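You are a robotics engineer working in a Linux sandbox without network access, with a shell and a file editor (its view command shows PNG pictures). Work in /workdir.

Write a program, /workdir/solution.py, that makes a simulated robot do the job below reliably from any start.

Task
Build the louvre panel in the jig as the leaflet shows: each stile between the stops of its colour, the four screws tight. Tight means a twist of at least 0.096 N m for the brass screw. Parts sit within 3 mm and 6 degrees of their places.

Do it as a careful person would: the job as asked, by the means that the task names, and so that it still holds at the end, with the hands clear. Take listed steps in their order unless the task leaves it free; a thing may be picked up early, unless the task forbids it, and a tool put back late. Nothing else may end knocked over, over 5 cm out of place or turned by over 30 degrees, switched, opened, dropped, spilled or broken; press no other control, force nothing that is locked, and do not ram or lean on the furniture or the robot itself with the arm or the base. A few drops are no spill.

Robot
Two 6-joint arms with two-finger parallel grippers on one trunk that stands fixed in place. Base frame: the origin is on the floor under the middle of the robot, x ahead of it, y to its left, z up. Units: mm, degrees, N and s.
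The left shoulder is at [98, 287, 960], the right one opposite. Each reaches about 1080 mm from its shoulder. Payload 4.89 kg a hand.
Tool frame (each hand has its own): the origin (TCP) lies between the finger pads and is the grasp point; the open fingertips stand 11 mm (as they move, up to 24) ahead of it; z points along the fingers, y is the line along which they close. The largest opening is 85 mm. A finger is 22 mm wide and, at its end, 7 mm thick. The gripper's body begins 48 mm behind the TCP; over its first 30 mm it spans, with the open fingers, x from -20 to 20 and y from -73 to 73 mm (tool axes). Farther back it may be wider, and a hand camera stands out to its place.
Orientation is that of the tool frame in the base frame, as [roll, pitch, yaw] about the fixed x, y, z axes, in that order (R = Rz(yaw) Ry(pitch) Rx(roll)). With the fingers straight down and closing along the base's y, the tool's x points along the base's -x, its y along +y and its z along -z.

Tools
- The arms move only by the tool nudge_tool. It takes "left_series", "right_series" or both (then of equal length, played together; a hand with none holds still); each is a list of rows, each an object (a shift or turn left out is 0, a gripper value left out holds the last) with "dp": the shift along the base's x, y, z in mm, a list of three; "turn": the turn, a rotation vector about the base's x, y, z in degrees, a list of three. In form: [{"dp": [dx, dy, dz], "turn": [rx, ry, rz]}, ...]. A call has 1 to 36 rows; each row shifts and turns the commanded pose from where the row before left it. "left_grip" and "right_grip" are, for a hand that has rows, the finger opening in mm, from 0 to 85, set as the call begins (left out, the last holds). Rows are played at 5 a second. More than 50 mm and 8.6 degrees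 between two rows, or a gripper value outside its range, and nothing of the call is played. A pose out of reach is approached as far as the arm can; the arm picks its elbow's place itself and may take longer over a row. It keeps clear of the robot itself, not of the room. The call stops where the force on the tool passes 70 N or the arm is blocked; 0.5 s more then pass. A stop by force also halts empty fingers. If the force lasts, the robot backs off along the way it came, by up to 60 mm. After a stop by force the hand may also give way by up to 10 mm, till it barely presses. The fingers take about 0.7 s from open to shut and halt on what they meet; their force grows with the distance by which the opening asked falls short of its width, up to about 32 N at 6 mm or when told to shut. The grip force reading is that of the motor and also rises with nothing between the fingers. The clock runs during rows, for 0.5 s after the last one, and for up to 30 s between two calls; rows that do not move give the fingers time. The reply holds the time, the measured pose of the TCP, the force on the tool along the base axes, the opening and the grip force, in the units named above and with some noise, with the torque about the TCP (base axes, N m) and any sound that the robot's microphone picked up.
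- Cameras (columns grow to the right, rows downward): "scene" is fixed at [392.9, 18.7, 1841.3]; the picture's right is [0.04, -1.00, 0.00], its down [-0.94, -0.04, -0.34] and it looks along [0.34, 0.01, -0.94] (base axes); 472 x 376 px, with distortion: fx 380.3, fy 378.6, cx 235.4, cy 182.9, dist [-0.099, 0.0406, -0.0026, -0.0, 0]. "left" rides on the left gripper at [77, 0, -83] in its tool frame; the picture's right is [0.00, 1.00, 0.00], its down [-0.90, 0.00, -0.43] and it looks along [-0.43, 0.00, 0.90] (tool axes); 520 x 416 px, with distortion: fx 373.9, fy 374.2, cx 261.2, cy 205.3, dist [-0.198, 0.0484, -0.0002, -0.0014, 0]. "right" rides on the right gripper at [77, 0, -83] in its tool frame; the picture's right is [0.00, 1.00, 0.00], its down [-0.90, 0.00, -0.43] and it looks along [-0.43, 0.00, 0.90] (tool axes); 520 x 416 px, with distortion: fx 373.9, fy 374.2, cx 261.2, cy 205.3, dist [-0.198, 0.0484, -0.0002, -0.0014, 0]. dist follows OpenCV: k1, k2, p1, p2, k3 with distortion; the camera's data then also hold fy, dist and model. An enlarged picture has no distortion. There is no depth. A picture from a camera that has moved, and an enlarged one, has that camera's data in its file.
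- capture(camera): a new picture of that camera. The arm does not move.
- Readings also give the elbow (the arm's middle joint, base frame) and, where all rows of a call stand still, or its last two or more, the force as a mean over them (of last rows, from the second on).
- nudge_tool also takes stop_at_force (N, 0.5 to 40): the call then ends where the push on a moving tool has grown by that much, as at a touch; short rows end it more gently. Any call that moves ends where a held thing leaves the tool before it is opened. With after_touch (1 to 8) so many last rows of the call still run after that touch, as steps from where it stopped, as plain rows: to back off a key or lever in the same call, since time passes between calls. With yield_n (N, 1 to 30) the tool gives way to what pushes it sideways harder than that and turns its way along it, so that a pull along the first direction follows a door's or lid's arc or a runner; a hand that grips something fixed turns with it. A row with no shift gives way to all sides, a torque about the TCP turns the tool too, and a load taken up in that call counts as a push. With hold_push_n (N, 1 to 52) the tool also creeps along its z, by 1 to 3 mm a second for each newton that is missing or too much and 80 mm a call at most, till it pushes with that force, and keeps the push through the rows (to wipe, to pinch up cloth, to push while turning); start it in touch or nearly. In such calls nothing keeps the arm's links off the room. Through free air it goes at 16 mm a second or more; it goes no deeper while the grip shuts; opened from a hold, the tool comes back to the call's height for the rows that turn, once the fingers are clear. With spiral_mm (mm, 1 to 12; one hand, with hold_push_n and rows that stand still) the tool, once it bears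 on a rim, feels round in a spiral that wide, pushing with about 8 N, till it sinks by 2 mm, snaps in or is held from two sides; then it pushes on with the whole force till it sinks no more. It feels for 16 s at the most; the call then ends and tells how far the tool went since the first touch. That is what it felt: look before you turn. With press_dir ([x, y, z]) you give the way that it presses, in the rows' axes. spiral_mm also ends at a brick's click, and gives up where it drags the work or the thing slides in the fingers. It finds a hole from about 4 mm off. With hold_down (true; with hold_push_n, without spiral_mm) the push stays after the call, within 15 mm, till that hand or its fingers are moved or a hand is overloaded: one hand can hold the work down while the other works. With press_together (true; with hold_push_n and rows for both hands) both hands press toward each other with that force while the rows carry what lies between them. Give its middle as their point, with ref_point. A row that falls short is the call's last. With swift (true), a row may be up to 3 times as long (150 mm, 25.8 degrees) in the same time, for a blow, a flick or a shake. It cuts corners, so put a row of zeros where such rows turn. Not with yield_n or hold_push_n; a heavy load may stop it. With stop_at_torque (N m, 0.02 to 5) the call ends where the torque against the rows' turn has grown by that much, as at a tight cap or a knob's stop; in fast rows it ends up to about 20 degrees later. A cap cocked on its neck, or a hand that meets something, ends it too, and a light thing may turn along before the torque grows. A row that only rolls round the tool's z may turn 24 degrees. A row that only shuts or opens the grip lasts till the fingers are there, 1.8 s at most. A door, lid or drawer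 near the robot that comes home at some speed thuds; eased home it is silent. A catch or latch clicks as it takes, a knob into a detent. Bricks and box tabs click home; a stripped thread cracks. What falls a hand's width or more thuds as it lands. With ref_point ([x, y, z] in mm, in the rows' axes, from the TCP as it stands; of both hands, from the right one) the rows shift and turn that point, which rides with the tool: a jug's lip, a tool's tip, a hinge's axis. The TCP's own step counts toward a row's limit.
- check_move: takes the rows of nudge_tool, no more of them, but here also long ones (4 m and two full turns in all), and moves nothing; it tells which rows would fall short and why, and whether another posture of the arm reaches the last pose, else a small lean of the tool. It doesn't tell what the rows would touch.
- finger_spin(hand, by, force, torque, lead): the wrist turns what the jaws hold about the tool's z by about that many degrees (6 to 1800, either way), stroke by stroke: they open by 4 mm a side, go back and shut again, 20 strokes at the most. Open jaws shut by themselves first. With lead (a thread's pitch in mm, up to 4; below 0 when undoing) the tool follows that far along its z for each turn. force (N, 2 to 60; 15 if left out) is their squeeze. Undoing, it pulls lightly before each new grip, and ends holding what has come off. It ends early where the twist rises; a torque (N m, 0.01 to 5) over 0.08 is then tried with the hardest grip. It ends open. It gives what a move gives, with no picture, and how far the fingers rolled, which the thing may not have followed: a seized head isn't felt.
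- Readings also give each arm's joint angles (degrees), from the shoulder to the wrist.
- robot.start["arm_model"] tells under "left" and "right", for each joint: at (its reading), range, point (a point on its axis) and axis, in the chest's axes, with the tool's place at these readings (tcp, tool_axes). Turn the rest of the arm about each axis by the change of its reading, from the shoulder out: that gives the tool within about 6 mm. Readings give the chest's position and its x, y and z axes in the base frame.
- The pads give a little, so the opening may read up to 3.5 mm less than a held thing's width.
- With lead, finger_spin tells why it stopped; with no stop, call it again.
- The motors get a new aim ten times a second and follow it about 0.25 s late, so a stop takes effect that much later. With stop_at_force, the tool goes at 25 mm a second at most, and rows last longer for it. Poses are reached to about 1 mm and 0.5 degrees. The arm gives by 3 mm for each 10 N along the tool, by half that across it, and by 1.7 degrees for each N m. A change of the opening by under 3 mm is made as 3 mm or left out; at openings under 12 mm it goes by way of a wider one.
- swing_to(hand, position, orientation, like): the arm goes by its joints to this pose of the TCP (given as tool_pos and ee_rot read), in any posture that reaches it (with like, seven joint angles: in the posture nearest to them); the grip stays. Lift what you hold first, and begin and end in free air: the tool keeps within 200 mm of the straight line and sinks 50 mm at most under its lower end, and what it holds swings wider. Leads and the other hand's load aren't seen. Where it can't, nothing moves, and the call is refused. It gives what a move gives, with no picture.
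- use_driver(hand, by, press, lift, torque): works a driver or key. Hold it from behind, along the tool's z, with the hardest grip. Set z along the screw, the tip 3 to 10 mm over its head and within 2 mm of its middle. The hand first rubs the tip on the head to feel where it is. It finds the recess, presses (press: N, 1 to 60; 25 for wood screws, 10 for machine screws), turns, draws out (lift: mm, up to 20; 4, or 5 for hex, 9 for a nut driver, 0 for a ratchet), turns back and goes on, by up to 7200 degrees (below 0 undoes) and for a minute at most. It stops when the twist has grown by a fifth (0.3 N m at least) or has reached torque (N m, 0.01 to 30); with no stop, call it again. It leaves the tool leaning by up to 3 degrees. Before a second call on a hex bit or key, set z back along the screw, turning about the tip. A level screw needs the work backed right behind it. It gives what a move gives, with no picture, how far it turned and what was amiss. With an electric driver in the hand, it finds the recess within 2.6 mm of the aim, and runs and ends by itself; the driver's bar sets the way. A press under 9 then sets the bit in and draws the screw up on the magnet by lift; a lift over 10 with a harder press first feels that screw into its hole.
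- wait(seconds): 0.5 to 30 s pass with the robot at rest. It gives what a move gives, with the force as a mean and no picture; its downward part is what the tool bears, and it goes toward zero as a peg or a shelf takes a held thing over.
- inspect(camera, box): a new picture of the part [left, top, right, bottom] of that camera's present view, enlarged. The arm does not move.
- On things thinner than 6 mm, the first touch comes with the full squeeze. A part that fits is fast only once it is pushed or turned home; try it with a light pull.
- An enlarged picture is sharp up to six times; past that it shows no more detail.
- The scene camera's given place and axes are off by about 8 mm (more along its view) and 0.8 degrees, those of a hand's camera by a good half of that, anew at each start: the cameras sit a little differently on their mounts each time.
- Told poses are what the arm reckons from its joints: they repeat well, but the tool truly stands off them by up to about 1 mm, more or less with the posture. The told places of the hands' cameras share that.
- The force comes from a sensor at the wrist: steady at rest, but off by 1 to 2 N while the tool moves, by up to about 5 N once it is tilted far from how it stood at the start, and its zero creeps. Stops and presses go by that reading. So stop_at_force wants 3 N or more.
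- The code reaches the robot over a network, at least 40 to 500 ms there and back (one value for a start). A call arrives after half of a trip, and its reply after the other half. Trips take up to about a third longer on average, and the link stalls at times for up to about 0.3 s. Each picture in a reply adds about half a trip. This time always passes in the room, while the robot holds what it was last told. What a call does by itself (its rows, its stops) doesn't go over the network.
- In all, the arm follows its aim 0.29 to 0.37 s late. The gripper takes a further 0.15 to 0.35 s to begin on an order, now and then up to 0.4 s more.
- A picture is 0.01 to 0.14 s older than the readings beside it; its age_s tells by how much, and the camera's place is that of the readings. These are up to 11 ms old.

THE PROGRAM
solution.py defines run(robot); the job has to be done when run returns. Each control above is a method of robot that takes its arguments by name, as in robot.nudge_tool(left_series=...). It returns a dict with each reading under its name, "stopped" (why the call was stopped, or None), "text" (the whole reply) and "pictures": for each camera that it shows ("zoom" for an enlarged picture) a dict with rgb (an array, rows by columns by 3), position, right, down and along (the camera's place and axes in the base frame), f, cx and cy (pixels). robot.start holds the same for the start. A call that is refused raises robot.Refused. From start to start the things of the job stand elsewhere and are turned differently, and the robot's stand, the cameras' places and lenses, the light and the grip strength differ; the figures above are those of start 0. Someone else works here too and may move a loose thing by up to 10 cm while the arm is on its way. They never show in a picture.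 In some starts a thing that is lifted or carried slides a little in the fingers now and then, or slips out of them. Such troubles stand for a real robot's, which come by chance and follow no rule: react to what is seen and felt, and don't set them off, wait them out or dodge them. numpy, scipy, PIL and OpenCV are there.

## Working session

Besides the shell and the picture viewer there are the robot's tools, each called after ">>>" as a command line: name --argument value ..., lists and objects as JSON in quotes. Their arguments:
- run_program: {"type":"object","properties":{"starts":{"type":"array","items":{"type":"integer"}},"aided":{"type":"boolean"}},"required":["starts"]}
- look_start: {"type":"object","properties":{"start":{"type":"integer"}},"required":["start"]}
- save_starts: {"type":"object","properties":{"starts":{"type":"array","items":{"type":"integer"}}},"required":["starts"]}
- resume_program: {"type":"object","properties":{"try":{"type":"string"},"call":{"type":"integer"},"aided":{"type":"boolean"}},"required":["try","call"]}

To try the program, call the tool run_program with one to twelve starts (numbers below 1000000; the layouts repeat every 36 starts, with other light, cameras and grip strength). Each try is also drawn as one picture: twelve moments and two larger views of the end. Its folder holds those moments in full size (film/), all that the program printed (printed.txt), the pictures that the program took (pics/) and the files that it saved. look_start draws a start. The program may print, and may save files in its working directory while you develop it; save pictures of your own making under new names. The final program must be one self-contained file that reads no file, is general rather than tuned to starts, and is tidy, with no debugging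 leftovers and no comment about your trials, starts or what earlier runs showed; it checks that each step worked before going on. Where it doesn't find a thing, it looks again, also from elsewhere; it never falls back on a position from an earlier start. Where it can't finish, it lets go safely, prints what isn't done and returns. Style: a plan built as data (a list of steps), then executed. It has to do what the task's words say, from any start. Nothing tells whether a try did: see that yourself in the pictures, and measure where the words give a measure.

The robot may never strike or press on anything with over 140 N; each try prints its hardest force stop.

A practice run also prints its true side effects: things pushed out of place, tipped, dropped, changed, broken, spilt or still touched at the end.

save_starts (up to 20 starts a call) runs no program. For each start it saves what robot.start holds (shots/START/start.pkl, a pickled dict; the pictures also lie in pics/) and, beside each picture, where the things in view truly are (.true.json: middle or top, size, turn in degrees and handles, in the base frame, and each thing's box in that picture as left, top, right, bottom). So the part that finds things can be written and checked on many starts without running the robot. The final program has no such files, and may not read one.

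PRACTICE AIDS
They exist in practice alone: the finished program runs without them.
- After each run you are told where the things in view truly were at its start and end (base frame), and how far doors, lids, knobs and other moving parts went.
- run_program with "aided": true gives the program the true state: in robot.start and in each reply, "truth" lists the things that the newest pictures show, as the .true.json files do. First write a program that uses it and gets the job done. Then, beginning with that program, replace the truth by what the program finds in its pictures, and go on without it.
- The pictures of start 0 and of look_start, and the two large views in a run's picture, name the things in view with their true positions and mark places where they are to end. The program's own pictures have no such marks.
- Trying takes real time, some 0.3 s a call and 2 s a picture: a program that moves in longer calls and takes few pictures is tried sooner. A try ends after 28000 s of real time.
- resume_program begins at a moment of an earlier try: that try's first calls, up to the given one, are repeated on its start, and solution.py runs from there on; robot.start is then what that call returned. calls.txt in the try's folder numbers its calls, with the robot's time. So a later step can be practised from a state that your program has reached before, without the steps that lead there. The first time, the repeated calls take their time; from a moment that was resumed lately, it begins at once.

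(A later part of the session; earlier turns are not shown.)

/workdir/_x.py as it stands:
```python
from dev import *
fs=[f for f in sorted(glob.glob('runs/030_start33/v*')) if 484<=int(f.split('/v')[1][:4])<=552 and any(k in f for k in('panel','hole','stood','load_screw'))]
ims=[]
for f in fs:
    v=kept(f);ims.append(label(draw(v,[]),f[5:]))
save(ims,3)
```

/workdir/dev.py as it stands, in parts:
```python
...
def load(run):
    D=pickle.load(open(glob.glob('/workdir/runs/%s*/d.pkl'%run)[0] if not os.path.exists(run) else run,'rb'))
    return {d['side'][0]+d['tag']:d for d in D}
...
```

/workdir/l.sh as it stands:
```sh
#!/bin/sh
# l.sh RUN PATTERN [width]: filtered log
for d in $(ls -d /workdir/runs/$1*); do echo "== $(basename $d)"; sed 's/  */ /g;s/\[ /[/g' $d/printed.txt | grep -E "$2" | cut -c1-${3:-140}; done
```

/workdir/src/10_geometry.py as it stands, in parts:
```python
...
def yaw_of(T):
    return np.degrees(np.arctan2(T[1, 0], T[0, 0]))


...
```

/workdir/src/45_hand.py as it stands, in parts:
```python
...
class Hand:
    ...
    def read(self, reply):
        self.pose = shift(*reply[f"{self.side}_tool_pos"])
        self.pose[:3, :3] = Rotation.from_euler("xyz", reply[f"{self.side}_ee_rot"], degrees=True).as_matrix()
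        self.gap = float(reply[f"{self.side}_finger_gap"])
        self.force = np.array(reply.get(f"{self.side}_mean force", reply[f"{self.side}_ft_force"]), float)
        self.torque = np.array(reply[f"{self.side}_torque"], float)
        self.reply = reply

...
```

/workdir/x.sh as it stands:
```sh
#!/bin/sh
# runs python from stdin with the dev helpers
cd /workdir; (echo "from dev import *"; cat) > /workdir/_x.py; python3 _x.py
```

```bash
cd /workdir; cat > sv.py <<'E'
import glob,pickle,re
def surveys(): return sorted([d for d in glob.glob('/workdir/runs/*') if glob.glob(d+'/truth.pkl')],key=lambda d:int(d.split('start')[1]))
def true_things(d):
    out={}
    for T in pickle.load(open(d+'/truth.pkl','rb')):
        for t in T: out[(t['name'],*[int(round(v/3)) for v in t['centre']])]=t
    return list(out.values())
E
./x.sh <<'E'
from sv import *
for d in surveys():
    c=ck(d+'/ck_03.pkl');P=c['poses'];log=open(d+'/printed.txt').read()
    need=['red stile','blue stile','rail 1','rail 2','bead 1','bead 2','comb','screw block','driver','tool block']+['slat %d'%k for k in range(1,7)]
    tt=true_things(d);loose=[t for t in tt if 'brass' in t['name'] and t['centre'][2]<750]
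    f=lambda k:(*P[k][:2,3].round().astype(int).tolist(),round(yaw_of(P[k]))) if k in P else None
    print(d[-2:],'TROUBLE' in log,'missing',[k for k in need if k not in P],'jig',f('jig'),'drv',f('driver'),'leaf',f('leaflet'),'comb',f('comb'),'sb',f('screw block'),[(*map(int,t['centre'][:2]),int(t['yaw'])) for t in loose])
E
./l.sh 031 loose 200 | head -30
```

```text
36 False missing [] jig (778, 49, 0) drv (834, 577, 17) leaf (958, 100, -2) comb (726, 364, 92) sb (908, 355, 89) [(849, 411, -167)]
37 False missing [] jig (829, -101, 0) drv (827, 387, 7) leaf (1053, -191, 0) comb (786, 201, -97) sb (1024, 184, 104) [(925, 234, 37), (949, 79, -4)]
38 False missing [] jig (777, 0, 0) drv (905, 482, 12) leaf (999, -102, 18) comb (725, 281, 89) sb (956, 304, 91) []
39 False missing ['bead 2', 'screw block'] jig (778, -1, 0) drv (795, 488, -1) leaf (996, -21, 0) comb (738, 299, 90) sb None [(867, 453, -177)]
40 False missing [] jig (778, -50, 0) drv (872, 457, 22) leaf (1014, -157, 18) comb (734, 243, -99) sb (869, 231, 86) []
41 False missing [] jig (778, -51, 0) drv (793, 468, 5) leaf (1026, -111, -4) comb (733, 259, 99) sb (958, 245, 76) [(849, 382, -114), (888, 298, 78)]
42 False missing ['tool block'] jig (778, 50, 0) drv (904, 563, 135) leaf (1032, 9, -8) comb (729, 360, -93) sb (946, 347, 70) []
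43 False missing [] jig (779, -51, 0) drv (783, 466, 26) leaf (975, 8, 2) comb (708, 235, 91) sb (880, 246, 78) [(974, 316, 82)]
44 False missing [] jig (778, -50, 0) drv (909, 460, 168) leaf (963, -81, 6) comb (749, 252, 96) sb (885, 256, 91) [(876, 140, -3)]
45 False missing [] jig (778, -100, 0) drv (883, 415, 14) leaf (981, 28, -16) comb (713, 193, 93) sb (869, 205, 87) [(872, 92, 11)]
46 False missing [] jig (778, -51, 0) drv (869, 481, 13) leaf (1051, 28, -16) comb (732, 291, 93) sb (889, 288, 90) [(934, 79, -3)]
47 False missing [] jig (778, -50, 0) drv (792, 476, 7) leaf (974, -75, 4) comb (743, 297, 95) sb (911, 244, 91) [(883, 371, 176)]
== 031_start36
[68 114] loose [0.97 0.84 849. 412. 743. ] [0.55 0.48 918. 283. 758. ] [0.57 0.32 911. 383. 758. ] [0.43 0.24 907. 330. 758. ]
[71 118] loose [0.98 0.89 849. 411. 743. ] [0.63 0.6 908. 278. 759. ] [0.54 0.53 850. 429. 743. ] [0.52 0.37 908. 329. 758. ] [0.43 0.28 911. 378. 758. ]
[74 123] loose [0.78 0.73 904. 330. 758. ] [0.73 0.65 903. 282. 758. ] [0.69 0.68 922. 331. 758. ] [0.63 0.62 921. 280. 758. ] [0.65 0.59 905. 379. 758. ]
== 031_start37
[68 114] loose [1. 0.99 926. 235. 743. ] [0.94 0.85 950. 79. 743. ] [0.72 0.68 1025. 159. 758. ] [0.71 0.62 1013. 206. 758. ] [0.44 0.41 1041. 162. 758. ]
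[71 119] loose [0.95 0.83 926. 235. 743. ] [0.63 0.55 1020. 208. 759. ] [0.52 0.1 1031. 159. 758. ]
[74 123] loose [1. 1. 927. 235. 743.] [0.88 0.73 951. 79. 743. ] [0.55 0.49 741. 39. 797. ] [0.42 0.37 723. 38. 797. ]
== 031_start38
[68 122] loose [0.54 0.43 958. 382. 759. ] [0.4 0.4 964. 229. 758. ] [0.43 0.32 964. 335. 758. ] [0.27 0. 963. 282. 758. ]
[71 127] loose [0.32 0.15 902. 496. 970. ] [0. 0. 948. 513. 813.] [0. 0. 934. 569. 743.] [0. 0. 970. 614. 743.] [0. 0. 915. 541. 743.]
[74 131] loose
== 031_start39
[68 110] loose [0.42 0.28 879. 279. 743. ] [0.29 0.04 873. 332. 743. ] [0. 0. 891. 95. 755.]
[71 114] loose [0.94 0.86 867. 453. 743. ] [0.49 0.39 873. 271. 743. ] [0.45 0.4 869. 322. 743. ] [0.49 0.07 875. 213. 743. ]
[74 118] loose [0.57 0.51 886. 329. 743. ] [0.54 0.44 862. 275. 743. ] [0.52 0.38 862. 216. 744. ] [0.49 0.4 886. 276. 743. ] [0.49 0.35 862. 384. 743. ]
== 031_start40
[68 116] loose [0.54 0.34 874. 258. 758. ] [0.45 0.42 875. 211. 758. ] [0.59 0.15 873. 306. 758. ] [0.41 0.18 866. 156. 758. ]
[71 120] loose [0.64 0.52 873. 303. 758. ] [0.65 0.38 867. 198. 758. ] [0.53 0.33 870. 254. 758. ] [0. 0. 872. 490. 852.] [0. 0. 858. 506. 743.]
[74 124] loose [0.76 0.65 870. 305. 759. ] [0.65 0.63 881. 207. 758. ] [0.6 0.52 862. 207. 759. ] [0.45 0.35 881. 258. 758. ] [0.41 0.35 885. 310. 758. ]
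== 031_start41
[68 113] loose [0.91 0.59 888. 298. 743. ] [0.92 0.54 849. 382. 743. ] [0.58 0.54 839. 396. 743. ] [0.51 0.51 955. 222. 758. ] [0.5 0.37 949. 173. 758. ]
[71 117] loose [1. 0.98 849. 381. 743. ] [0.93 0.63 889. 297. 743. ] [0.57 0.45 953. 219. 759. ] [0.54 0.41 941. 169. 759. ] [0. 0. 792. 549. 743.]
[74 121] loose [0.85 0.85 847. 384. 743. ] [0.92 0.71 885. 300. 743. ] [0.77 0.68 948. 221. 758. ] [0.6 0.37 903. 291. 743. ] [0.56 0.29 949. 172. 758. ]
== 031_start42
[68 116] loose [0.53 0.39 939. 324. 758. ] [0.52 0.27 959. 373. 759. ] [0.46 0.17 928. 276. 758. ]
[71 120] loose [1. 1. 926. 675. 743.] [1. 1. 919. 660. 743.] [0.42 0.18 913. 572. 970. ] [0. 0. 909. 628. 743.] [0. 0. 995. 649. 743.]
[74 124] loose [0.76 0.58 952. 370. 758. ] [0.7 0.56 916. 277. 758. ] [0.59 0.59 934. 276. 758. ] [0.53 0.42 946. 324. 758. ] [0.27 0.21 949. 274. 743. ]
== 031_start43
[68 110] loose [0.83 0.63 970. 318. 743. ] [0.66 0.58 860. 171. 758. ] [0.46 0.45 875. 173. 759. ] [0.47 0.19 888. 272. 758. ] [0.46 0.09 875. 221. 758. ]
```

>>> run_program --starts '[48,49,50,51,52,53,54,55,56,57,58,59]' --aided true

```text
start 48: the program ran to its end; ended at 138 s after 75 calls; force stops 0; side effects: none; picture: runs/032_start48/film.png
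truly, at the start (base frame, mm): red-tipped stile middle [783.0, -265.0, 758.0], turned 0.0 degrees; louvre rail middle [753.0, -525.0, 758.0], turned -90.0 degrees; cover bead middle [783.0, -392.0, 754.0], turned 0.0 degrees; blue-tipped stile middle [783.0, -327.0, 758.0], turned 0.0 degrees; louvre rail middle [784.0, -677.0, 758.0], turned 146.0 degrees; cover bead middle [783.0, -454.0, 754.0], turned 0.0 degrees; louvre slat middle [738.0, 330.0, 767.0], turned 0.0 degrees; louvre slat middle [738.0, 298.0, 767.0], turned 0.0 degrees; louvre slat middle [738.0, 266.0, 767.0], turned 0.0 degrees; louvre slat middle [738.0, 234.0, 767.0], turned 0.0 degrees; louvre slat middle [738.0, 202.0, 767.0], turned 0.0 degrees; louvre slat middle [738.0, 170.0, 767.0], turned 0.0 degrees; brass screw middle [873.0, 325.0, 756.0], turned -90.0 degrees; brass screw middle [873.0, 275.0, 756.0], turned -90.0 degrees; brass screw middle [873.0, 225.0, 756.0], turned -90.0 degrees; brass screw middle [873.0, 175.0, 756.0], turned -90.0 degrees
truly, at the end (base frame, mm): red-tipped stile middle [783.0, -265.0, 758.0], turned 0.0 degrees; louvre rail middle [753.0, -525.0, 758.0], turned -90.0 degrees; cover bead middle [783.0, -392.0, 754.0], turned 0.0 degrees; blue-tipped stile middle [783.0, -327.0, 758.0], turned 0.0 degrees; louvre rail middle [784.0, -677.0, 758.0], turned 146.0 degrees; cover bead middle [783.0, -454.0, 754.0], turned 0.0 degrees; louvre slat middle [738.0, 330.0, 767.0], turned 0.0 degrees; louvre slat middle [738.0, 298.0, 767.0], turned 0.0 degrees; louvre slat middle [738.0, 266.0, 767.0], turned 0.0 degrees; louvre slat middle [738.0, 234.0, 767.0], turned 0.0 degrees; louvre slat middle [738.0, 202.0, 767.0], turned 0.0 degrees; louvre slat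 middle [738.0, 170.0, 767.0], turned 0.0 degrees; brass screw middle [873.0, 325.0, 756.0], turned -90.0 degrees; brass screw middle [873.0, 275.0, 756.0], turned -90.0 degrees; brass screw middle [873.0, 225.0, 756.0], turned -90.0 degrees; brass screw middle [873.0, 175.0, 756.0], turned -90.0 degrees

start 49: the program ran to its end; ended at 148 s after 75 calls; force stops 0; side effects: none; picture: runs/032_start49/film.png
truly, at the start (base frame, mm): red-tipped stile middle [819.0, -215.0, 758.0], turned -7.0 degrees; louvre rail middle [813.0, -477.0, 758.0], turned -103.0 degrees; cover bead middle [840.0, -345.0, 752.0], turned -6.0 degrees; blue-tipped stile middle [783.0, -277.0, 758.0], turned 0.0 degrees; louvre rail middle [779.0, -628.0, 758.0], turned -41.0 degrees; cover bead middle [783.0, -404.0, 754.0], turned 0.0 degrees; louvre slat middle [726.0, 366.0, 767.0], turned 90.0 degrees; louvre slat middle [723.0, 334.0, 767.0], turned 90.0 degrees; louvre slat middle [721.0, 303.0, 767.0], turned 90.0 degrees; louvre slat middle [719.0, 271.0, 767.0], turned 90.0 degrees; louvre slat middle [716.0, 239.0, 767.0], turned 90.0 degrees; louvre slat middle [714.0, 207.0, 767.0], turned 90.0 degrees; brass screw middle [887.0, 368.0, 756.0], turned -80.0 degrees; brass screw middle [896.0, 319.0, 756.0], turned -80.0 degrees; brass screw middle [905.0, 270.0, 756.0], turned -80.0 degrees; brass screw middle [914.0, 220.0, 756.0], turned -80.0 degrees
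truly, at the end (base frame, mm): red-tipped stile middle [819.0, -215.0, 758.0], turned -7.0 degrees; louvre rail middle [813.0, -477.0, 758.0], turned -103.0 degrees; cover bead middle [840.0, -345.0, 752.0], turned -6.0 degrees; blue-tipped stile middle [783.0, -277.0, 758.0], turned 0.0 degrees; louvre rail middle [779.0, -628.0, 758.0], turned -41.0 degrees; cover bead middle [783.0, -404.0, 754.0], turned 0.0 degrees; louvre slat middle [726.0, 366.0, 767.0], turned 90.0 degrees; louvre slat middle [723.0, 334.0, 767.0], turned 90.0 degrees; louvre slat middle [721.0, 303.0, 767.0], turned 90.0 degrees; louvre slat middle [719.0, 271.0, 767.0], turned 90.0 degrees; louvre slat middle [716.0, 239.0, 767.0], turned 90.0 degrees; louvre slat middle [714.0, 207.0, 767.0], turned 90.0 degrees; brass screw middle [887.0, 368.0, 756.0], turned -80.0 degrees; brass screw middle [896.0, 319.0, 756.0], turned -80.0 degrees; brass screw middle [905.0, 270.0, 756.0], turned -80.0 degrees; brass screw middle [914.0, 220.0, 756.0], turned -80.0 degrees

start 50: the program ran to its end; ended at 128 s after 75 calls; force stops 0; side effects: none; picture: runs/032_start50/film.png
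truly, at the start (base frame, mm): red-tipped stile middle [813.0, -220.0, 758.0], turned 180.0 degrees; louvre rail middle [765.0, -486.0, 758.0], turned -99.0 degrees; cover bead middle [787.0, -344.0, 754.0], turned 0.0 degrees; blue-tipped stile middle [850.0, -284.0, 758.0], turned 3.0 degrees; louvre rail middle [688.0, -624.0, 758.0], turned -175.0 degrees; cover bead middle [788.0, -406.0, 754.0], turned 0.0 degrees; louvre slat middle [714.0, 391.0, 767.0], turned 0.0 degrees; louvre slat middle [712.0, 359.0, 767.0], turned 0.0 degrees; louvre slat middle [710.0, 327.0, 767.0], turned 0.0 degrees; louvre slat middle [708.0, 295.0, 767.0], turned 0.0 degrees; louvre slat middle [706.0, 263.0, 767.0], turned 0.0 degrees; louvre slat middle [704.0, 231.0, 767.0], turned 0.0 degrees; brass screw middle [890.0, 381.0, 756.0], turned -73.0 degrees; brass screw middle [904.0, 333.0, 756.0], turned -73.0 degrees; brass screw middle [919.0, 285.0, 756.0], turned -73.0 degrees; brass screw middle [933.0, 237.0, 756.0], turned -73.0 degrees
truly, at the end (base frame, mm): red-tipped stile middle [813.0, -220.0, 758.0], turned 180.0 degrees; louvre rail middle [765.0, -486.0, 758.0], turned -99.0 degrees; cover bead middle [787.0, -344.0, 754.0], turned 0.0 degrees; blue-tipped stile middle [850.0, -284.0, 758.0], turned 3.0 degrees; louvre rail middle [688.0, -624.0, 758.0], turned -175.0 degrees; cover bead middle [788.0, -406.0, 754.0], turned 0.0 degrees; louvre slat middle [714.0, 391.0, 767.0], turned 0.0 degrees; louvre slat middle [712.0, 359.0, 767.0], turned 0.0 degrees; louvre slat middle [710.0, 327.0, 767.0], turned 0.0 degrees; louvre slat middle [708.0, 295.0, 767.0], turned 0.0 degrees; louvre slat middle [706.0, 263.0, 767.0], turned 0.0 degrees; louvre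 slat middle [704.0, 231.0, 767.0], turned 0.0 degrees; brass screw middle [890.0, 381.0, 756.0], turned -73.0 degrees; brass screw middle [904.0, 333.0, 756.0], turned -73.0 degrees; brass screw middle [919.0, 285.0, 756.0], turned -73.0 degrees; brass screw middle [933.0, 237.0, 756.0], turned -73.0 degrees

start 51: the program ran to its end; ended at 129 s after 75 calls; force stops 0; side effects: none; picture: runs/032_start51/film.png
truly, at the start (base frame, mm): red-tipped stile middle [758.0, -203.0, 758.0], turned 1.0 degrees; louvre rail middle [749.0, -475.0, 758.0], turned -91.0 degrees; cover bead middle [787.0, -345.0, 754.0], turned 4.0 degrees; blue-tipped stile middle [846.0, -265.0, 758.0], turned -5.0 degrees; louvre rail middle [835.0, -598.0, 758.0], turned 157.0 degrees; cover bead middle [791.0, -407.0, 754.0], turned 4.0 degrees; louvre slat middle [709.0, 409.0, 767.0], turned 0.0 degrees; louvre slat middle [711.0, 377.0, 767.0], turned 0.0 degrees; louvre slat middle [714.0, 345.0, 767.0], turned 0.0 degrees; louvre slat middle [717.0, 314.0, 767.0], turned 0.0 degrees; louvre slat middle [719.0, 282.0, 767.0], turned 0.0 degrees; louvre slat middle [722.0, 250.0, 767.0], turned 0.0 degrees; brass screw middle [932.0, 347.0, 743.0], turned 47.0 degrees; brass screw middle [856.0, 311.0, 756.0], turned -86.0 degrees; brass screw middle [860.0, 261.0, 756.0], turned -86.0 degrees; brass screw middle [863.0, 211.0, 756.0], turned -86.0 degrees
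truly, at the end (base frame, mm): red-tipped stile middle [758.0, -203.0, 758.0], turned 1.0 degrees; louvre rail middle [749.0, -475.0, 758.0], turned -91.0 degrees; cover bead middle [787.0, -345.0, 754.0], turned 4.0 degrees; blue-tipped stile middle [846.0, -265.0, 758.0], turned -5.0 degrees; louvre rail middle [835.0, -598.0, 758.0], turned 157.0 degrees; cover bead middle [791.0, -407.0, 754.0], turned 4.0 degrees; louvre slat middle [709.0, 409.0, 767.0], turned 0.0 degrees; louvre slat middle [711.0, 377.0, 767.0], turned 0.0 degrees; louvre slat middle [714.0, 345.0, 767.0], turned 0.0 degrees; louvre slat middle [717.0, 314.0, 767.0], turned 0.0 degrees; louvre slat middle [719.0, 282.0, 767.0], turned 0.0 degrees; louvre slat middle [722.0, 250.0, 767.0], turned 0.0 degrees; brass screw middle [932.0, 347.0, 743.0], turned 47.0 degrees; brass screw middle [856.0, 311.0, 756.0], turned -86.0 degrees; brass screw middle [860.0, 261.0, 756.0], turned -86.0 degrees; brass screw middle [863.0, 211.0, 756.0], turned -86.0 degrees

start 52: the program ran to its end; ended at 128 s after 75 calls; force stops 0; side effects: none; picture: runs/032_start52/film.png
truly, at the start (base frame, mm): red-tipped stile middle [771.0, -162.0, 758.0], turned 0.0 degrees; louvre rail middle [883.0, -454.0, 758.0], turned -91.0 degrees; cover bead middle [780.0, -289.0, 754.0], turned 3.0 degrees; blue-tipped stile middle [819.0, -228.0, 758.0], turned 0.0 degrees; louvre rail middle [804.0, -576.0, 758.0], turned 26.0 degrees; cover bead middle [783.0, -350.0, 754.0], turned 3.0 degrees; louvre slat middle [729.0, 425.0, 767.0], turned 110.0 degrees; louvre slat middle [730.0, 393.0, 767.0], turned 90.0 degrees; louvre slat middle [730.0, 361.0, 767.0], turned 110.0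 degrees; louvre slat middle [731.0, 329.0, 767.0], turned 90.0 degrees; louvre slat middle [731.0, 297.0, 767.0], turned 110.0 degrees; louvre slat middle [732.0, 265.0, 767.0], turned 90.0 degrees; brass screw middle [935.0, 438.0, 756.0], turned -103.0 degrees; brass screw middle [923.0, 389.0, 756.0], turned -103.0 degrees; brass screw middle [912.0, 340.0, 756.0], turned -103.0 degrees; brass screw middle [868.0, 232.0, 743.0], turned 132.0 degrees
truly, at the end (base frame, mm): red-tipped stile middle [771.0, -162.0, 758.0], turned 0.0 degrees; louvre rail middle [883.0, -454.0, 758.0], turned -91.0 degrees; cover bead middle [780.0, -289.0, 754.0], turned 3.0 degrees; blue-tipped stile middle [819.0, -228.0, 758.0], turned 0.0 degrees; louvre rail middle [804.0, -576.0, 758.0], turned 26.0 degrees; cover bead middle [783.0, -350.0, 754.0], turned 3.0 degrees; louvre slat middle [729.0, 425.0, 767.0], turned 110.0 degrees; louvre slat middle [730.0, 393.0, 767.0], turned 90.0 degrees; louvre slat middle [730.0, 361.0, 767.0], turned 110.0 degrees; louvre slat middle [731.0, 329.0, 767.0], turned 90.0 degrees; louvre slat middle [731.0, 297.0, 767.0], turned 110.0 degrees; louvre slat middle [732.0, 265.0, 767.0], turned 90.0 degrees; brass screw middle [935.0, 438.0, 756.0], turned -103.0 degrees; brass screw middle [923.0, 389.0, 756.0], turned -103.0 degrees; brass screw middle [912.0, 340.0, 756.0], turned -103.0 degrees; brass screw middle [868.0, 232.0, 743.0], turned 132.0 degrees

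start 53: the program ran to its end; ended at 121 s after 75 calls; force stops 0; side effects: none; picture: runs/032_start53/film.png
truly, at the start (base frame, mm): red-tipped stile middle [774.0, -264.0, 758.0], turned -7.0 degrees; louvre rail middle [798.0, -526.0, 758.0], turned -96.0 degrees; cover bead middle [845.0, -396.0, 754.0], turned 176.0 degrees; blue-tipped stile middle [783.0, -327.0, 758.0], turned 0.0 degrees; louvre rail middle [784.0, -597.0, 758.0], turned -102.0 degrees; cover bead middle [814.0, -448.0, 754.0], turned -5.0 degrees; louvre slat middle [739.0, 320.0, 767.0], turned 124.0 degrees; louvre slat middle [740.0, 288.0, 767.0], turned 124.0 degrees; louvre slat middle [741.0, 256.0, 767.0], turned 0.0 degrees; louvre slat middle [742.0, 224.0, 767.0], turned 124.0 degrees; louvre slat middle [743.0, 192.0, 767.0], turned 0.0 degrees; louvre slat middle [744.0, 160.0, 767.0], turned 124.0 degrees; brass screw middle [926.0, 392.0, 743.0], turned -40.0 degrees; brass screw middle [950.0, 19.0, 743.0], turned -33.0 degrees; electric cross screwdriver middle [770.0, 450.0, 899.0], turned 10.0 degrees; cross screwdriver middle [688.0, 437.0, 841.0], turned 10.0 degrees
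truly, at the end (base frame, mm): red-tipped stile middle [774.0, -264.0, 758.0], turned -7.0 degrees; louvre rail middle [798.0, -526.0, 758.0], turned -96.0 degrees; cover bead middle [845.0, -396.0, 754.0], turned 176.0 degrees; blue-tipped stile middle [783.0, -327.0, 758.0], turned 0.0 degrees; louvre rail middle [784.0, -597.0, 758.0], turned -102.0 degrees; cover bead middle [814.0, -448.0, 754.0], turned -5.0 degrees; louvre slat middle [739.0, 320.0, 767.0], turned 124.0 degrees; louvre slat middle [740.0, 288.0, 767.0], turned 124.0 degrees; louvre slat middle [741.0, 256.0, 767.0], turned 0.0 degrees; louvre slat middle [742.0, 224.0, 767.0], turned 124.0 degrees; louvre slat middle [743.0, 192.0, 767.0], turned 0.0 degrees; louvre slat middle [744.0, 160.0, 767.0], turned 124.0 degrees; brass screw middle [921.0, 246.0, 756.0], turned -84.0 degrees; brass screw middle [926.0, 197.0, 756.0], turned -84.0 degrees; slat comb middle [741.0, 240.0, 751.0], turned -88.0 degrees; screw block middle [924.0, 221.0, 747.0], turned -84.0 degrees

start 54: the program ran to its end; ended at 142 s after 75 calls; force stops 0; side effects: none; picture: runs/032_start54/film.png
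truly, at the start (base frame, mm): red-tipped stile middle [768.0, -202.0, 758.0], turned -2.0 degrees; louvre rail middle [759.0, -500.0, 758.0], turned -97.0 degrees; cover bead middle [820.0, -342.0, 754.0], turned -8.0 degrees; blue-tipped stile middle [839.0, -274.0, 758.0], turned 0.0 degrees; louvre rail middle [764.0, -594.0, 758.0], turned 106.0 degrees; cover bead middle [811.0, -403.0, 754.0], turned -8.0 degrees; louvre slat middle [744.0, 371.0, 767.0], turned 45.0 degrees; louvre slat middle [744.0, 339.0, 767.0], turned 45.0 degrees; louvre slat middle [743.0, 307.0, 767.0], turned 45.0 degrees; louvre slat middle [743.0, 275.0, 767.0], turned 45.0 degrees; louvre slat middle [743.0, 243.0, 767.0], turned 45.0 degrees; louvre slat middle [742.0, 211.0, 767.0], turned 45.0 degrees; brass screw middle [892.0, 312.0, 756.0], turned -93.0 degrees; brass screw middle [886.0, 212.0, 756.0], turned -93.0 degrees; cross screwdriver middle [701.0, 470.0, 841.0], turned 11.0 degrees; electric cross screwdriver middle [783.0, 484.0, 899.0], turned 11.0 degrees
truly, at the end (base frame, mm): red-tipped stile middle [768.0, -202.0, 758.0], turned -2.0 degrees; louvre rail middle [759.0, -500.0, 758.0], turned -97.0 degrees; cover bead middle [820.0, -342.0, 754.0], turned -8.0 degrees; blue-tipped stile middle [839.0, -274.0, 758.0], turned 0.0 degrees; louvre rail middle [764.0, -594.0, 758.0], turned 106.0 degrees; cover bead middle [811.0, -403.0, 754.0], turned -8.0 degrees; louvre slat middle [744.0, 371.0, 767.0], turned 45.0 degrees; louvre slat middle [744.0, 339.0, 767.0], turned 45.0 degrees; louvre slat middle [743.0, 307.0, 767.0], turned 45.0 degrees; louvre slat middle [743.0, 275.0, 767.0], turned 45.0 degrees; louvre slat middle [743.0, 243.0, 767.0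], turned 45.0 degrees; louvre slat middle [742.0, 211.0, 767.0], turned 45.0 degrees; brass screw middle [892.0, 312.0, 756.0], turned -93.0 degrees; brass screw middle [889.0, 262.0, 756.0], turned -93.0 degrees; brass screw middle [886.0, 212.0, 756.0], turned -93.0 degrees; slat comb middle [743.0, 291.0, 751.0], turned -91.0 degrees
truly, parts that move: way bar (green end pushed in: it drives in; red: o slides from -5 (shut) to 5 (open) mm: 5 at the start, 5 to 5 on the way, 5 at the end

start 55: the program ran to its end; ended at 130 s after 75 calls; force stops 0; side effects: none; picture: runs/032_start55/film.png
truly, at the start (base frame, mm): red-tipped stile middle [852.0, -211.0, 758.0], turned -4.0 degrees; louvre rail middle [824.0, -491.0, 758.0], turned -90.0 degrees; cover bead middle [837.0, -352.0, 754.0], turned 3.0 degrees; blue-tipped stile middle [836.0, -287.0, 758.0], turned 1.0 degrees; louvre rail middle [843.0, -590.0, 758.0], turned -93.0 degrees; cover bead middle [840.0, -414.0, 754.0], turned 3.0 degrees; louvre slat middle [795.0, 400.0, 767.0], turned 0.0 degrees; louvre slat middle [790.0, 369.0, 767.0], turned 0.0 degrees; louvre slat middle [786.0, 337.0, 767.0], turned 0.0 degrees; louvre slat middle [781.0, 305.0, 767.0], turned 0.0 degrees; louvre slat middle [777.0, 273.0, 767.0], turned 0.0 degrees; louvre slat middle [772.0, 242.0, 767.0], turned 0.0 degrees; brass screw middle [1044.0, 402.0, 743.0], turned 163.0 degrees; brass screw middle [946.0, 241.0, 756.0], turned -60.0 degrees; brass screw middle [971.0, 198.0, 756.0], turned -60.0 degrees; brass screw middle [996.0, 154.0, 756.0], turned -60.0 degrees
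truly, at the end (base frame, mm): red-tipped stile middle [852.0, -211.0, 758.0], turned -4.0 degrees; louvre rail middle [824.0, -491.0, 758.0], turned -90.0 degrees; cover bead middle [837.0, -352.0, 754.0], turned 3.0 degrees; blue-tipped stile middle [836.0, -287.0, 758.0], turned 1.0 degrees; louvre rail middle [843.0, -590.0, 758.0], turned -93.0 degrees; cover bead middle [840.0, -414.0, 754.0], turned 3.0 degrees; louvre slat middle [795.0, 400.0, 767.0], turned 0.0 degrees; louvre slat middle [790.0, 369.0, 767.0], turned 0.0 degrees; louvre slat middle [786.0, 337.0, 767.0], turned 0.0 degrees; louvre slat middle [781.0, 305.0, 767.0], turned 0.0 degrees; louvre slat middle [777.0, 273.0, 767.0], turned 0.0 degrees; louvre slat middle [772.0, 242.0, 767.0], turned 0.0 degrees; brass screw middle [1044.0, 402.0, 743.0], turned 163.0 degrees; brass screw middle [946.0, 241.0, 756.0], turned -60.0 degrees; brass screw middle [971.0, 198.0, 756.0], turned -60.0 degrees; brass screw middle [996.0, 154.0, 756.0], turned -60.0 degrees

start 56: the program ran to its end; ended at 151 s after 75 calls; force stops 0; side effects: none; picture: runs/032_start56/film.png
truly, at the start (base frame, mm): red-tipped stile middle [828.0, -305.0, 758.0], turned 4.0 degrees; louvre rail middle [782.0, -583.0, 758.0], turned -94.0 degrees; cover bead middle [833.0, -444.0, 754.0], turned 3.0 degrees; blue-tipped stile middle [840.0, -376.0, 758.0], turned -2.0 degrees; louvre rail middle [857.0, -705.0, 758.0], turned 175.0 degrees; cover bead middle [836.0, -506.0, 754.0], turned 3.0 degrees; louvre slat middle [765.0, 262.0, 767.0], turned 90.0 degrees; louvre slat middle [765.0, 230.0, 767.0], turned 90.0 degrees; louvre slat middle [764.0, 198.0, 767.0], turned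 90.0 degrees; louvre slat middle [764.0, 166.0, 767.0], turned 90.0 degrees; louvre slat middle [763.0, 134.0, 767.0], turned 90.0 degrees; louvre slat middle [763.0, 102.0, 767.0], turned 90.0 degrees; brass screw middle [1034.0, 274.0, 743.0], turned 93.0 degrees; brass screw middle [962.0, 225.0, 756.0], turned -102.0 degrees; brass screw middle [951.0, 176.0, 756.0], turned -102.0 degrees; brass screw middle [940.0, 127.0, 756.0], turned -102.0 degrees
truly, at the end (base frame, mm): red-tipped stile middle [828.0, -305.0, 758.0], turned 4.0 degrees; louvre rail middle [782.0, -583.0, 758.0], turned -94.0 degrees; cover bead middle [833.0, -444.0, 754.0], turned 3.0 degrees; blue-tipped stile middle [840.0, -376.0, 758.0], turned -2.0 degrees; louvre rail middle [857.0, -705.0, 758.0], turned 175.0 degrees; cover bead middle [836.0, -506.0, 754.0], turned 3.0 degrees; louvre slat middle [765.0, 262.0, 767.0], turned 90.0 degrees; louvre slat middle [765.0, 230.0, 767.0], turned 90.0 degrees; louvre slat middle [764.0, 198.0, 767.0], turned 90.0 degrees; louvre slat middle [764.0, 166.0, 767.0], turned 90.0 degrees; louvre slat middle [763.0, 134.0, 767.0], turned 90.0 degrees; louvre slat middle [763.0, 102.0, 767.0], turned 90.0 degrees; brass screw middle [1034.0, 274.0, 743.0], turned 93.0 degrees; brass screw middle [962.0, 225.0, 756.0], turned -102.0 degrees; brass screw middle [951.0, 176.0, 756.0], turned -102.0 degrees; brass screw middle [940.0, 127.0, 756.0], turned -102.0 degrees

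start 57: the program ran to its end; ended at 140 s after 75 calls; force stops 0; side effects: none; picture: runs/032_start57/film.png
truly, at the start (base frame, mm): red-tipped stile middle [825.0, -330.0, 758.0], turned 0.0 degrees; louvre rail middle [803.0, -562.0, 758.0], turned -87.0 degrees; cover bead middle [914.0, -426.0, 753.0], turned 0.0 degrees; blue-tipped stile middle [833.0, -377.0, 758.0], turned 0.0 degrees; louvre rail middle [764.0, -658.0, 758.0], turned -90.0 degrees; cover bead middle [833.0, -504.0, 754.0], turned 0.0 degrees; louvre slat middle [788.0, 274.0, 767.0], turned -37.0 degrees; louvre slat middle [784.0, 242.0, 767.0], turned -37.0 degrees; louvre slat middle [780.0, 210.0, 767.0], turned -37.0 degrees; louvre slat middle [775.0, 178.0, 767.0], turned -37.0 degrees; louvre slat middle [771.0, 147.0, 767.0], turned -37.0 degrees; louvre slat middle [767.0, 115.0, 767.0], turned -37.0 degrees; brass screw middle [976.0, 384.0, 743.0], turned 153.0 degrees; brass screw middle [929.0, 226.0, 756.0], turned -86.0 degrees; brass screw middle [932.0, 176.0, 756.0], turned -86.0 degrees; brass screw middle [935.0, 126.0, 756.0], turned -86.0 degrees
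truly, at the end (base frame, mm): red-tipped stile middle [825.0, -330.0, 758.0], turned 0.0 degrees; louvre rail middle [803.0, -562.0, 758.0], turned -87.0 degrees; cover bead middle [914.0, -426.0, 753.0], turned 0.0 degrees; blue-tipped stile middle [833.0, -377.0, 758.0], turned 0.0 degrees; louvre rail middle [764.0, -658.0, 758.0], turned -90.0 degrees; cover bead middle [833.0, -504.0, 754.0], turned 0.0 degrees; louvre slat middle [788.0, 274.0, 767.0], turned -37.0 degrees; louvre slat middle [784.0, 242.0, 767.0], turned -37.0 degrees; louvre slat middle [780.0, 210.0, 767.0], turned -37.0 degrees; louvre slat middle [775.0, 178.0, 767.0], turned -37.0 degrees; louvre slat middle [771.0, 147.0, 767.0], turned -37.0 degrees; louvre slat middle [767.0, 115.0, 767.0], turned -37.0 degrees; brass screw middle [976.0, 384.0, 743.0], turned 153.0 degrees; brass screw middle [929.0, 226.0, 756.0], turned -86.0 degrees; brass screw middle [932.0, 176.0, 756.0], turned -86.0 degrees; brass screw middle [935.0, 126.0, 756.0], turned -86.0 degrees

start 58: the program ran to its end; ended at 132 s after 75 calls; force stops 0; side effects: none; picture: runs/032_start58/film.png
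truly, at the start (base frame, mm): red-tipped stile middle [771.0, -312.0, 758.0], turned 4.0 degrees; louvre rail middle [873.0, -640.0, 758.0], turned 20.0 degrees; cover bead middle [799.0, -168.0, 756.0], turned 179.0 degrees; blue-tipped stile middle [844.0, -382.0, 758.0], turned 0.0 degrees; louvre rail middle [705.0, -710.0, 758.0], turned -5.0 degrees; cover bead middle [919.0, -490.0, 752.0], turned -175.0 degrees; louvre slat middle [725.0, 293.0, 767.0], turned 0.0 degrees; louvre slat middle [728.0, 261.0, 767.0], turned 0.0 degrees; louvre slat middle [731.0, 230.0, 767.0], turned 0.0 degrees; louvre slat middle [734.0, 198.0, 767.0], turned 0.0 degrees; louvre slat middle [737.0, 166.0, 767.0], turned 0.0 degrees; louvre slat middle [740.0, 134.0, 767.0], turned 0.0 degrees; brass screw middle [893.0, 286.0, 756.0], turned -81.0 degrees; brass screw middle [901.0, 237.0, 756.0], turned -81.0 degrees; brass screw middle [909.0, 187.0, 756.0], turned -81.0 degrees; brass screw middle [917.0, 138.0, 756.0], turned -81.0 degrees
truly, at the end (base frame, mm): red-tipped stile middle [771.0, -312.0, 758.0], turned 4.0 degrees; louvre rail middle [873.0, -640.0, 758.0], turned 20.0 degrees; cover bead middle [799.0, -168.0, 756.0], turned 179.0 degrees; blue-tipped stile middle [844.0, -382.0, 758.0], turned 0.0 degrees; louvre rail middle [705.0, -710.0, 758.0], turned -5.0 degrees; cover bead middle [919.0, -490.0, 752.0], turned -175.0 degrees; louvre slat middle [725.0, 293.0, 767.0], turned 0.0 degrees; louvre slat middle [728.0, 261.0, 767.0], turned 0.0 degrees; louvre slat middle [731.0, 230.0, 767.0], turned 0.0 degrees; louvre slat middle [734.0, 198.0, 767.0], turned 0.0 degrees; louvre slat middle [737.0, 166.0, 767.0], turned 0.0 degrees; louvre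 slat middle [740.0, 134.0, 767.0], turned 0.0 degrees; brass screw middle [901.0, 237.0, 756.0], turned -81.0 degrees; brass screw middle [909.0, 187.0, 756.0], turned -81.0 degrees; brass screw middle [917.0, 138.0, 756.0], turned -81.0 degrees; slat comb middle [733.0, 214.0, 751.0], turned -85.0 degrees

start 59: the program ran to its end; ended at 128 s after 75 calls; force stops 0; side effects: none; picture: runs/032_start59/film.png
truly, at the start (base frame, mm): red-tipped stile middle [804.0, -223.0, 758.0], turned -2.0 degrees; louvre rail middle [737.0, -484.0, 758.0], turned -95.0 degrees; cover bead middle [769.0, -346.0, 754.0], turned 5.0 degrees; blue-tipped stile middle [774.0, -281.0, 758.0], turned -1.0 degrees; louvre rail middle [794.0, -568.0, 758.0], turned -74.0 degrees; cover bead middle [774.0, -407.0, 754.0], turned 5.0 degrees; louvre slat middle [722.0, 374.0, 767.0], turned -135.0 degrees; louvre slat middle [724.0, 342.0, 767.0], turned -135.0 degrees; louvre slat middle [726.0, 310.0, 767.0], turned -135.0 degrees; louvre slat middle [728.0, 278.0, 767.0], turned -135.0 degrees; louvre slat middle [730.0, 246.0, 767.0], turned -90.0 degrees; louvre slat middle [732.0, 214.0, 767.0], turned -135.0 degrees; brass screw middle [859.0, 403.0, 743.0], turned 12.0 degrees; brass screw middle [927.0, 339.0, 756.0], turned -94.0 degrees; brass screw middle [924.0, 289.0, 756.0], turned -94.0 degrees; cross screwdriver middle [827.0, 495.0, 841.0], turned 36.0 degrees
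truly, at the end (base frame, mm): red-tipped stile middle [804.0, -223.0, 758.0], turned -2.0 degrees; louvre rail middle [737.0, -484.0, 758.0], turned -95.0 degrees; cover bead middle [769.0, -346.0, 754.0], turned 5.0 degrees; blue-tipped stile middle [774.0, -281.0, 758.0], turned -1.0 degrees; louvre rail middle [794.0, -568.0, 758.0], turned -74.0 degrees; cover bead middle [774.0, -407.0, 754.0], turned 5.0 degrees; louvre slat middle [722.0, 374.0, 767.0], turned -135.0 degrees; louvre slat middle [724.0, 342.0, 767.0], turned -135.0 degrees; louvre slat middle [726.0, 310.0, 767.0], turned -135.0 degrees; louvre slat middle [728.0, 278.0, 767.0], turned -135.0 degrees; louvre slat middle [730.0, 246.0, 767.0], turned -90.0 degrees; louvre slat middle [732.0, 214.0, 767.0], turned -135.0 degrees; brass screw middle [927.0, 339.0, 756.0], turned -94.0 degrees; brass screw middle [924.0, 289.0, 756.0], turned -94.0 degrees; brass screw middle [941.0, 96.0, 743.0], turned 134.0 degrees; slat comb middle [727.0, 294.0, 751.0], turned -86.0 degrees
```

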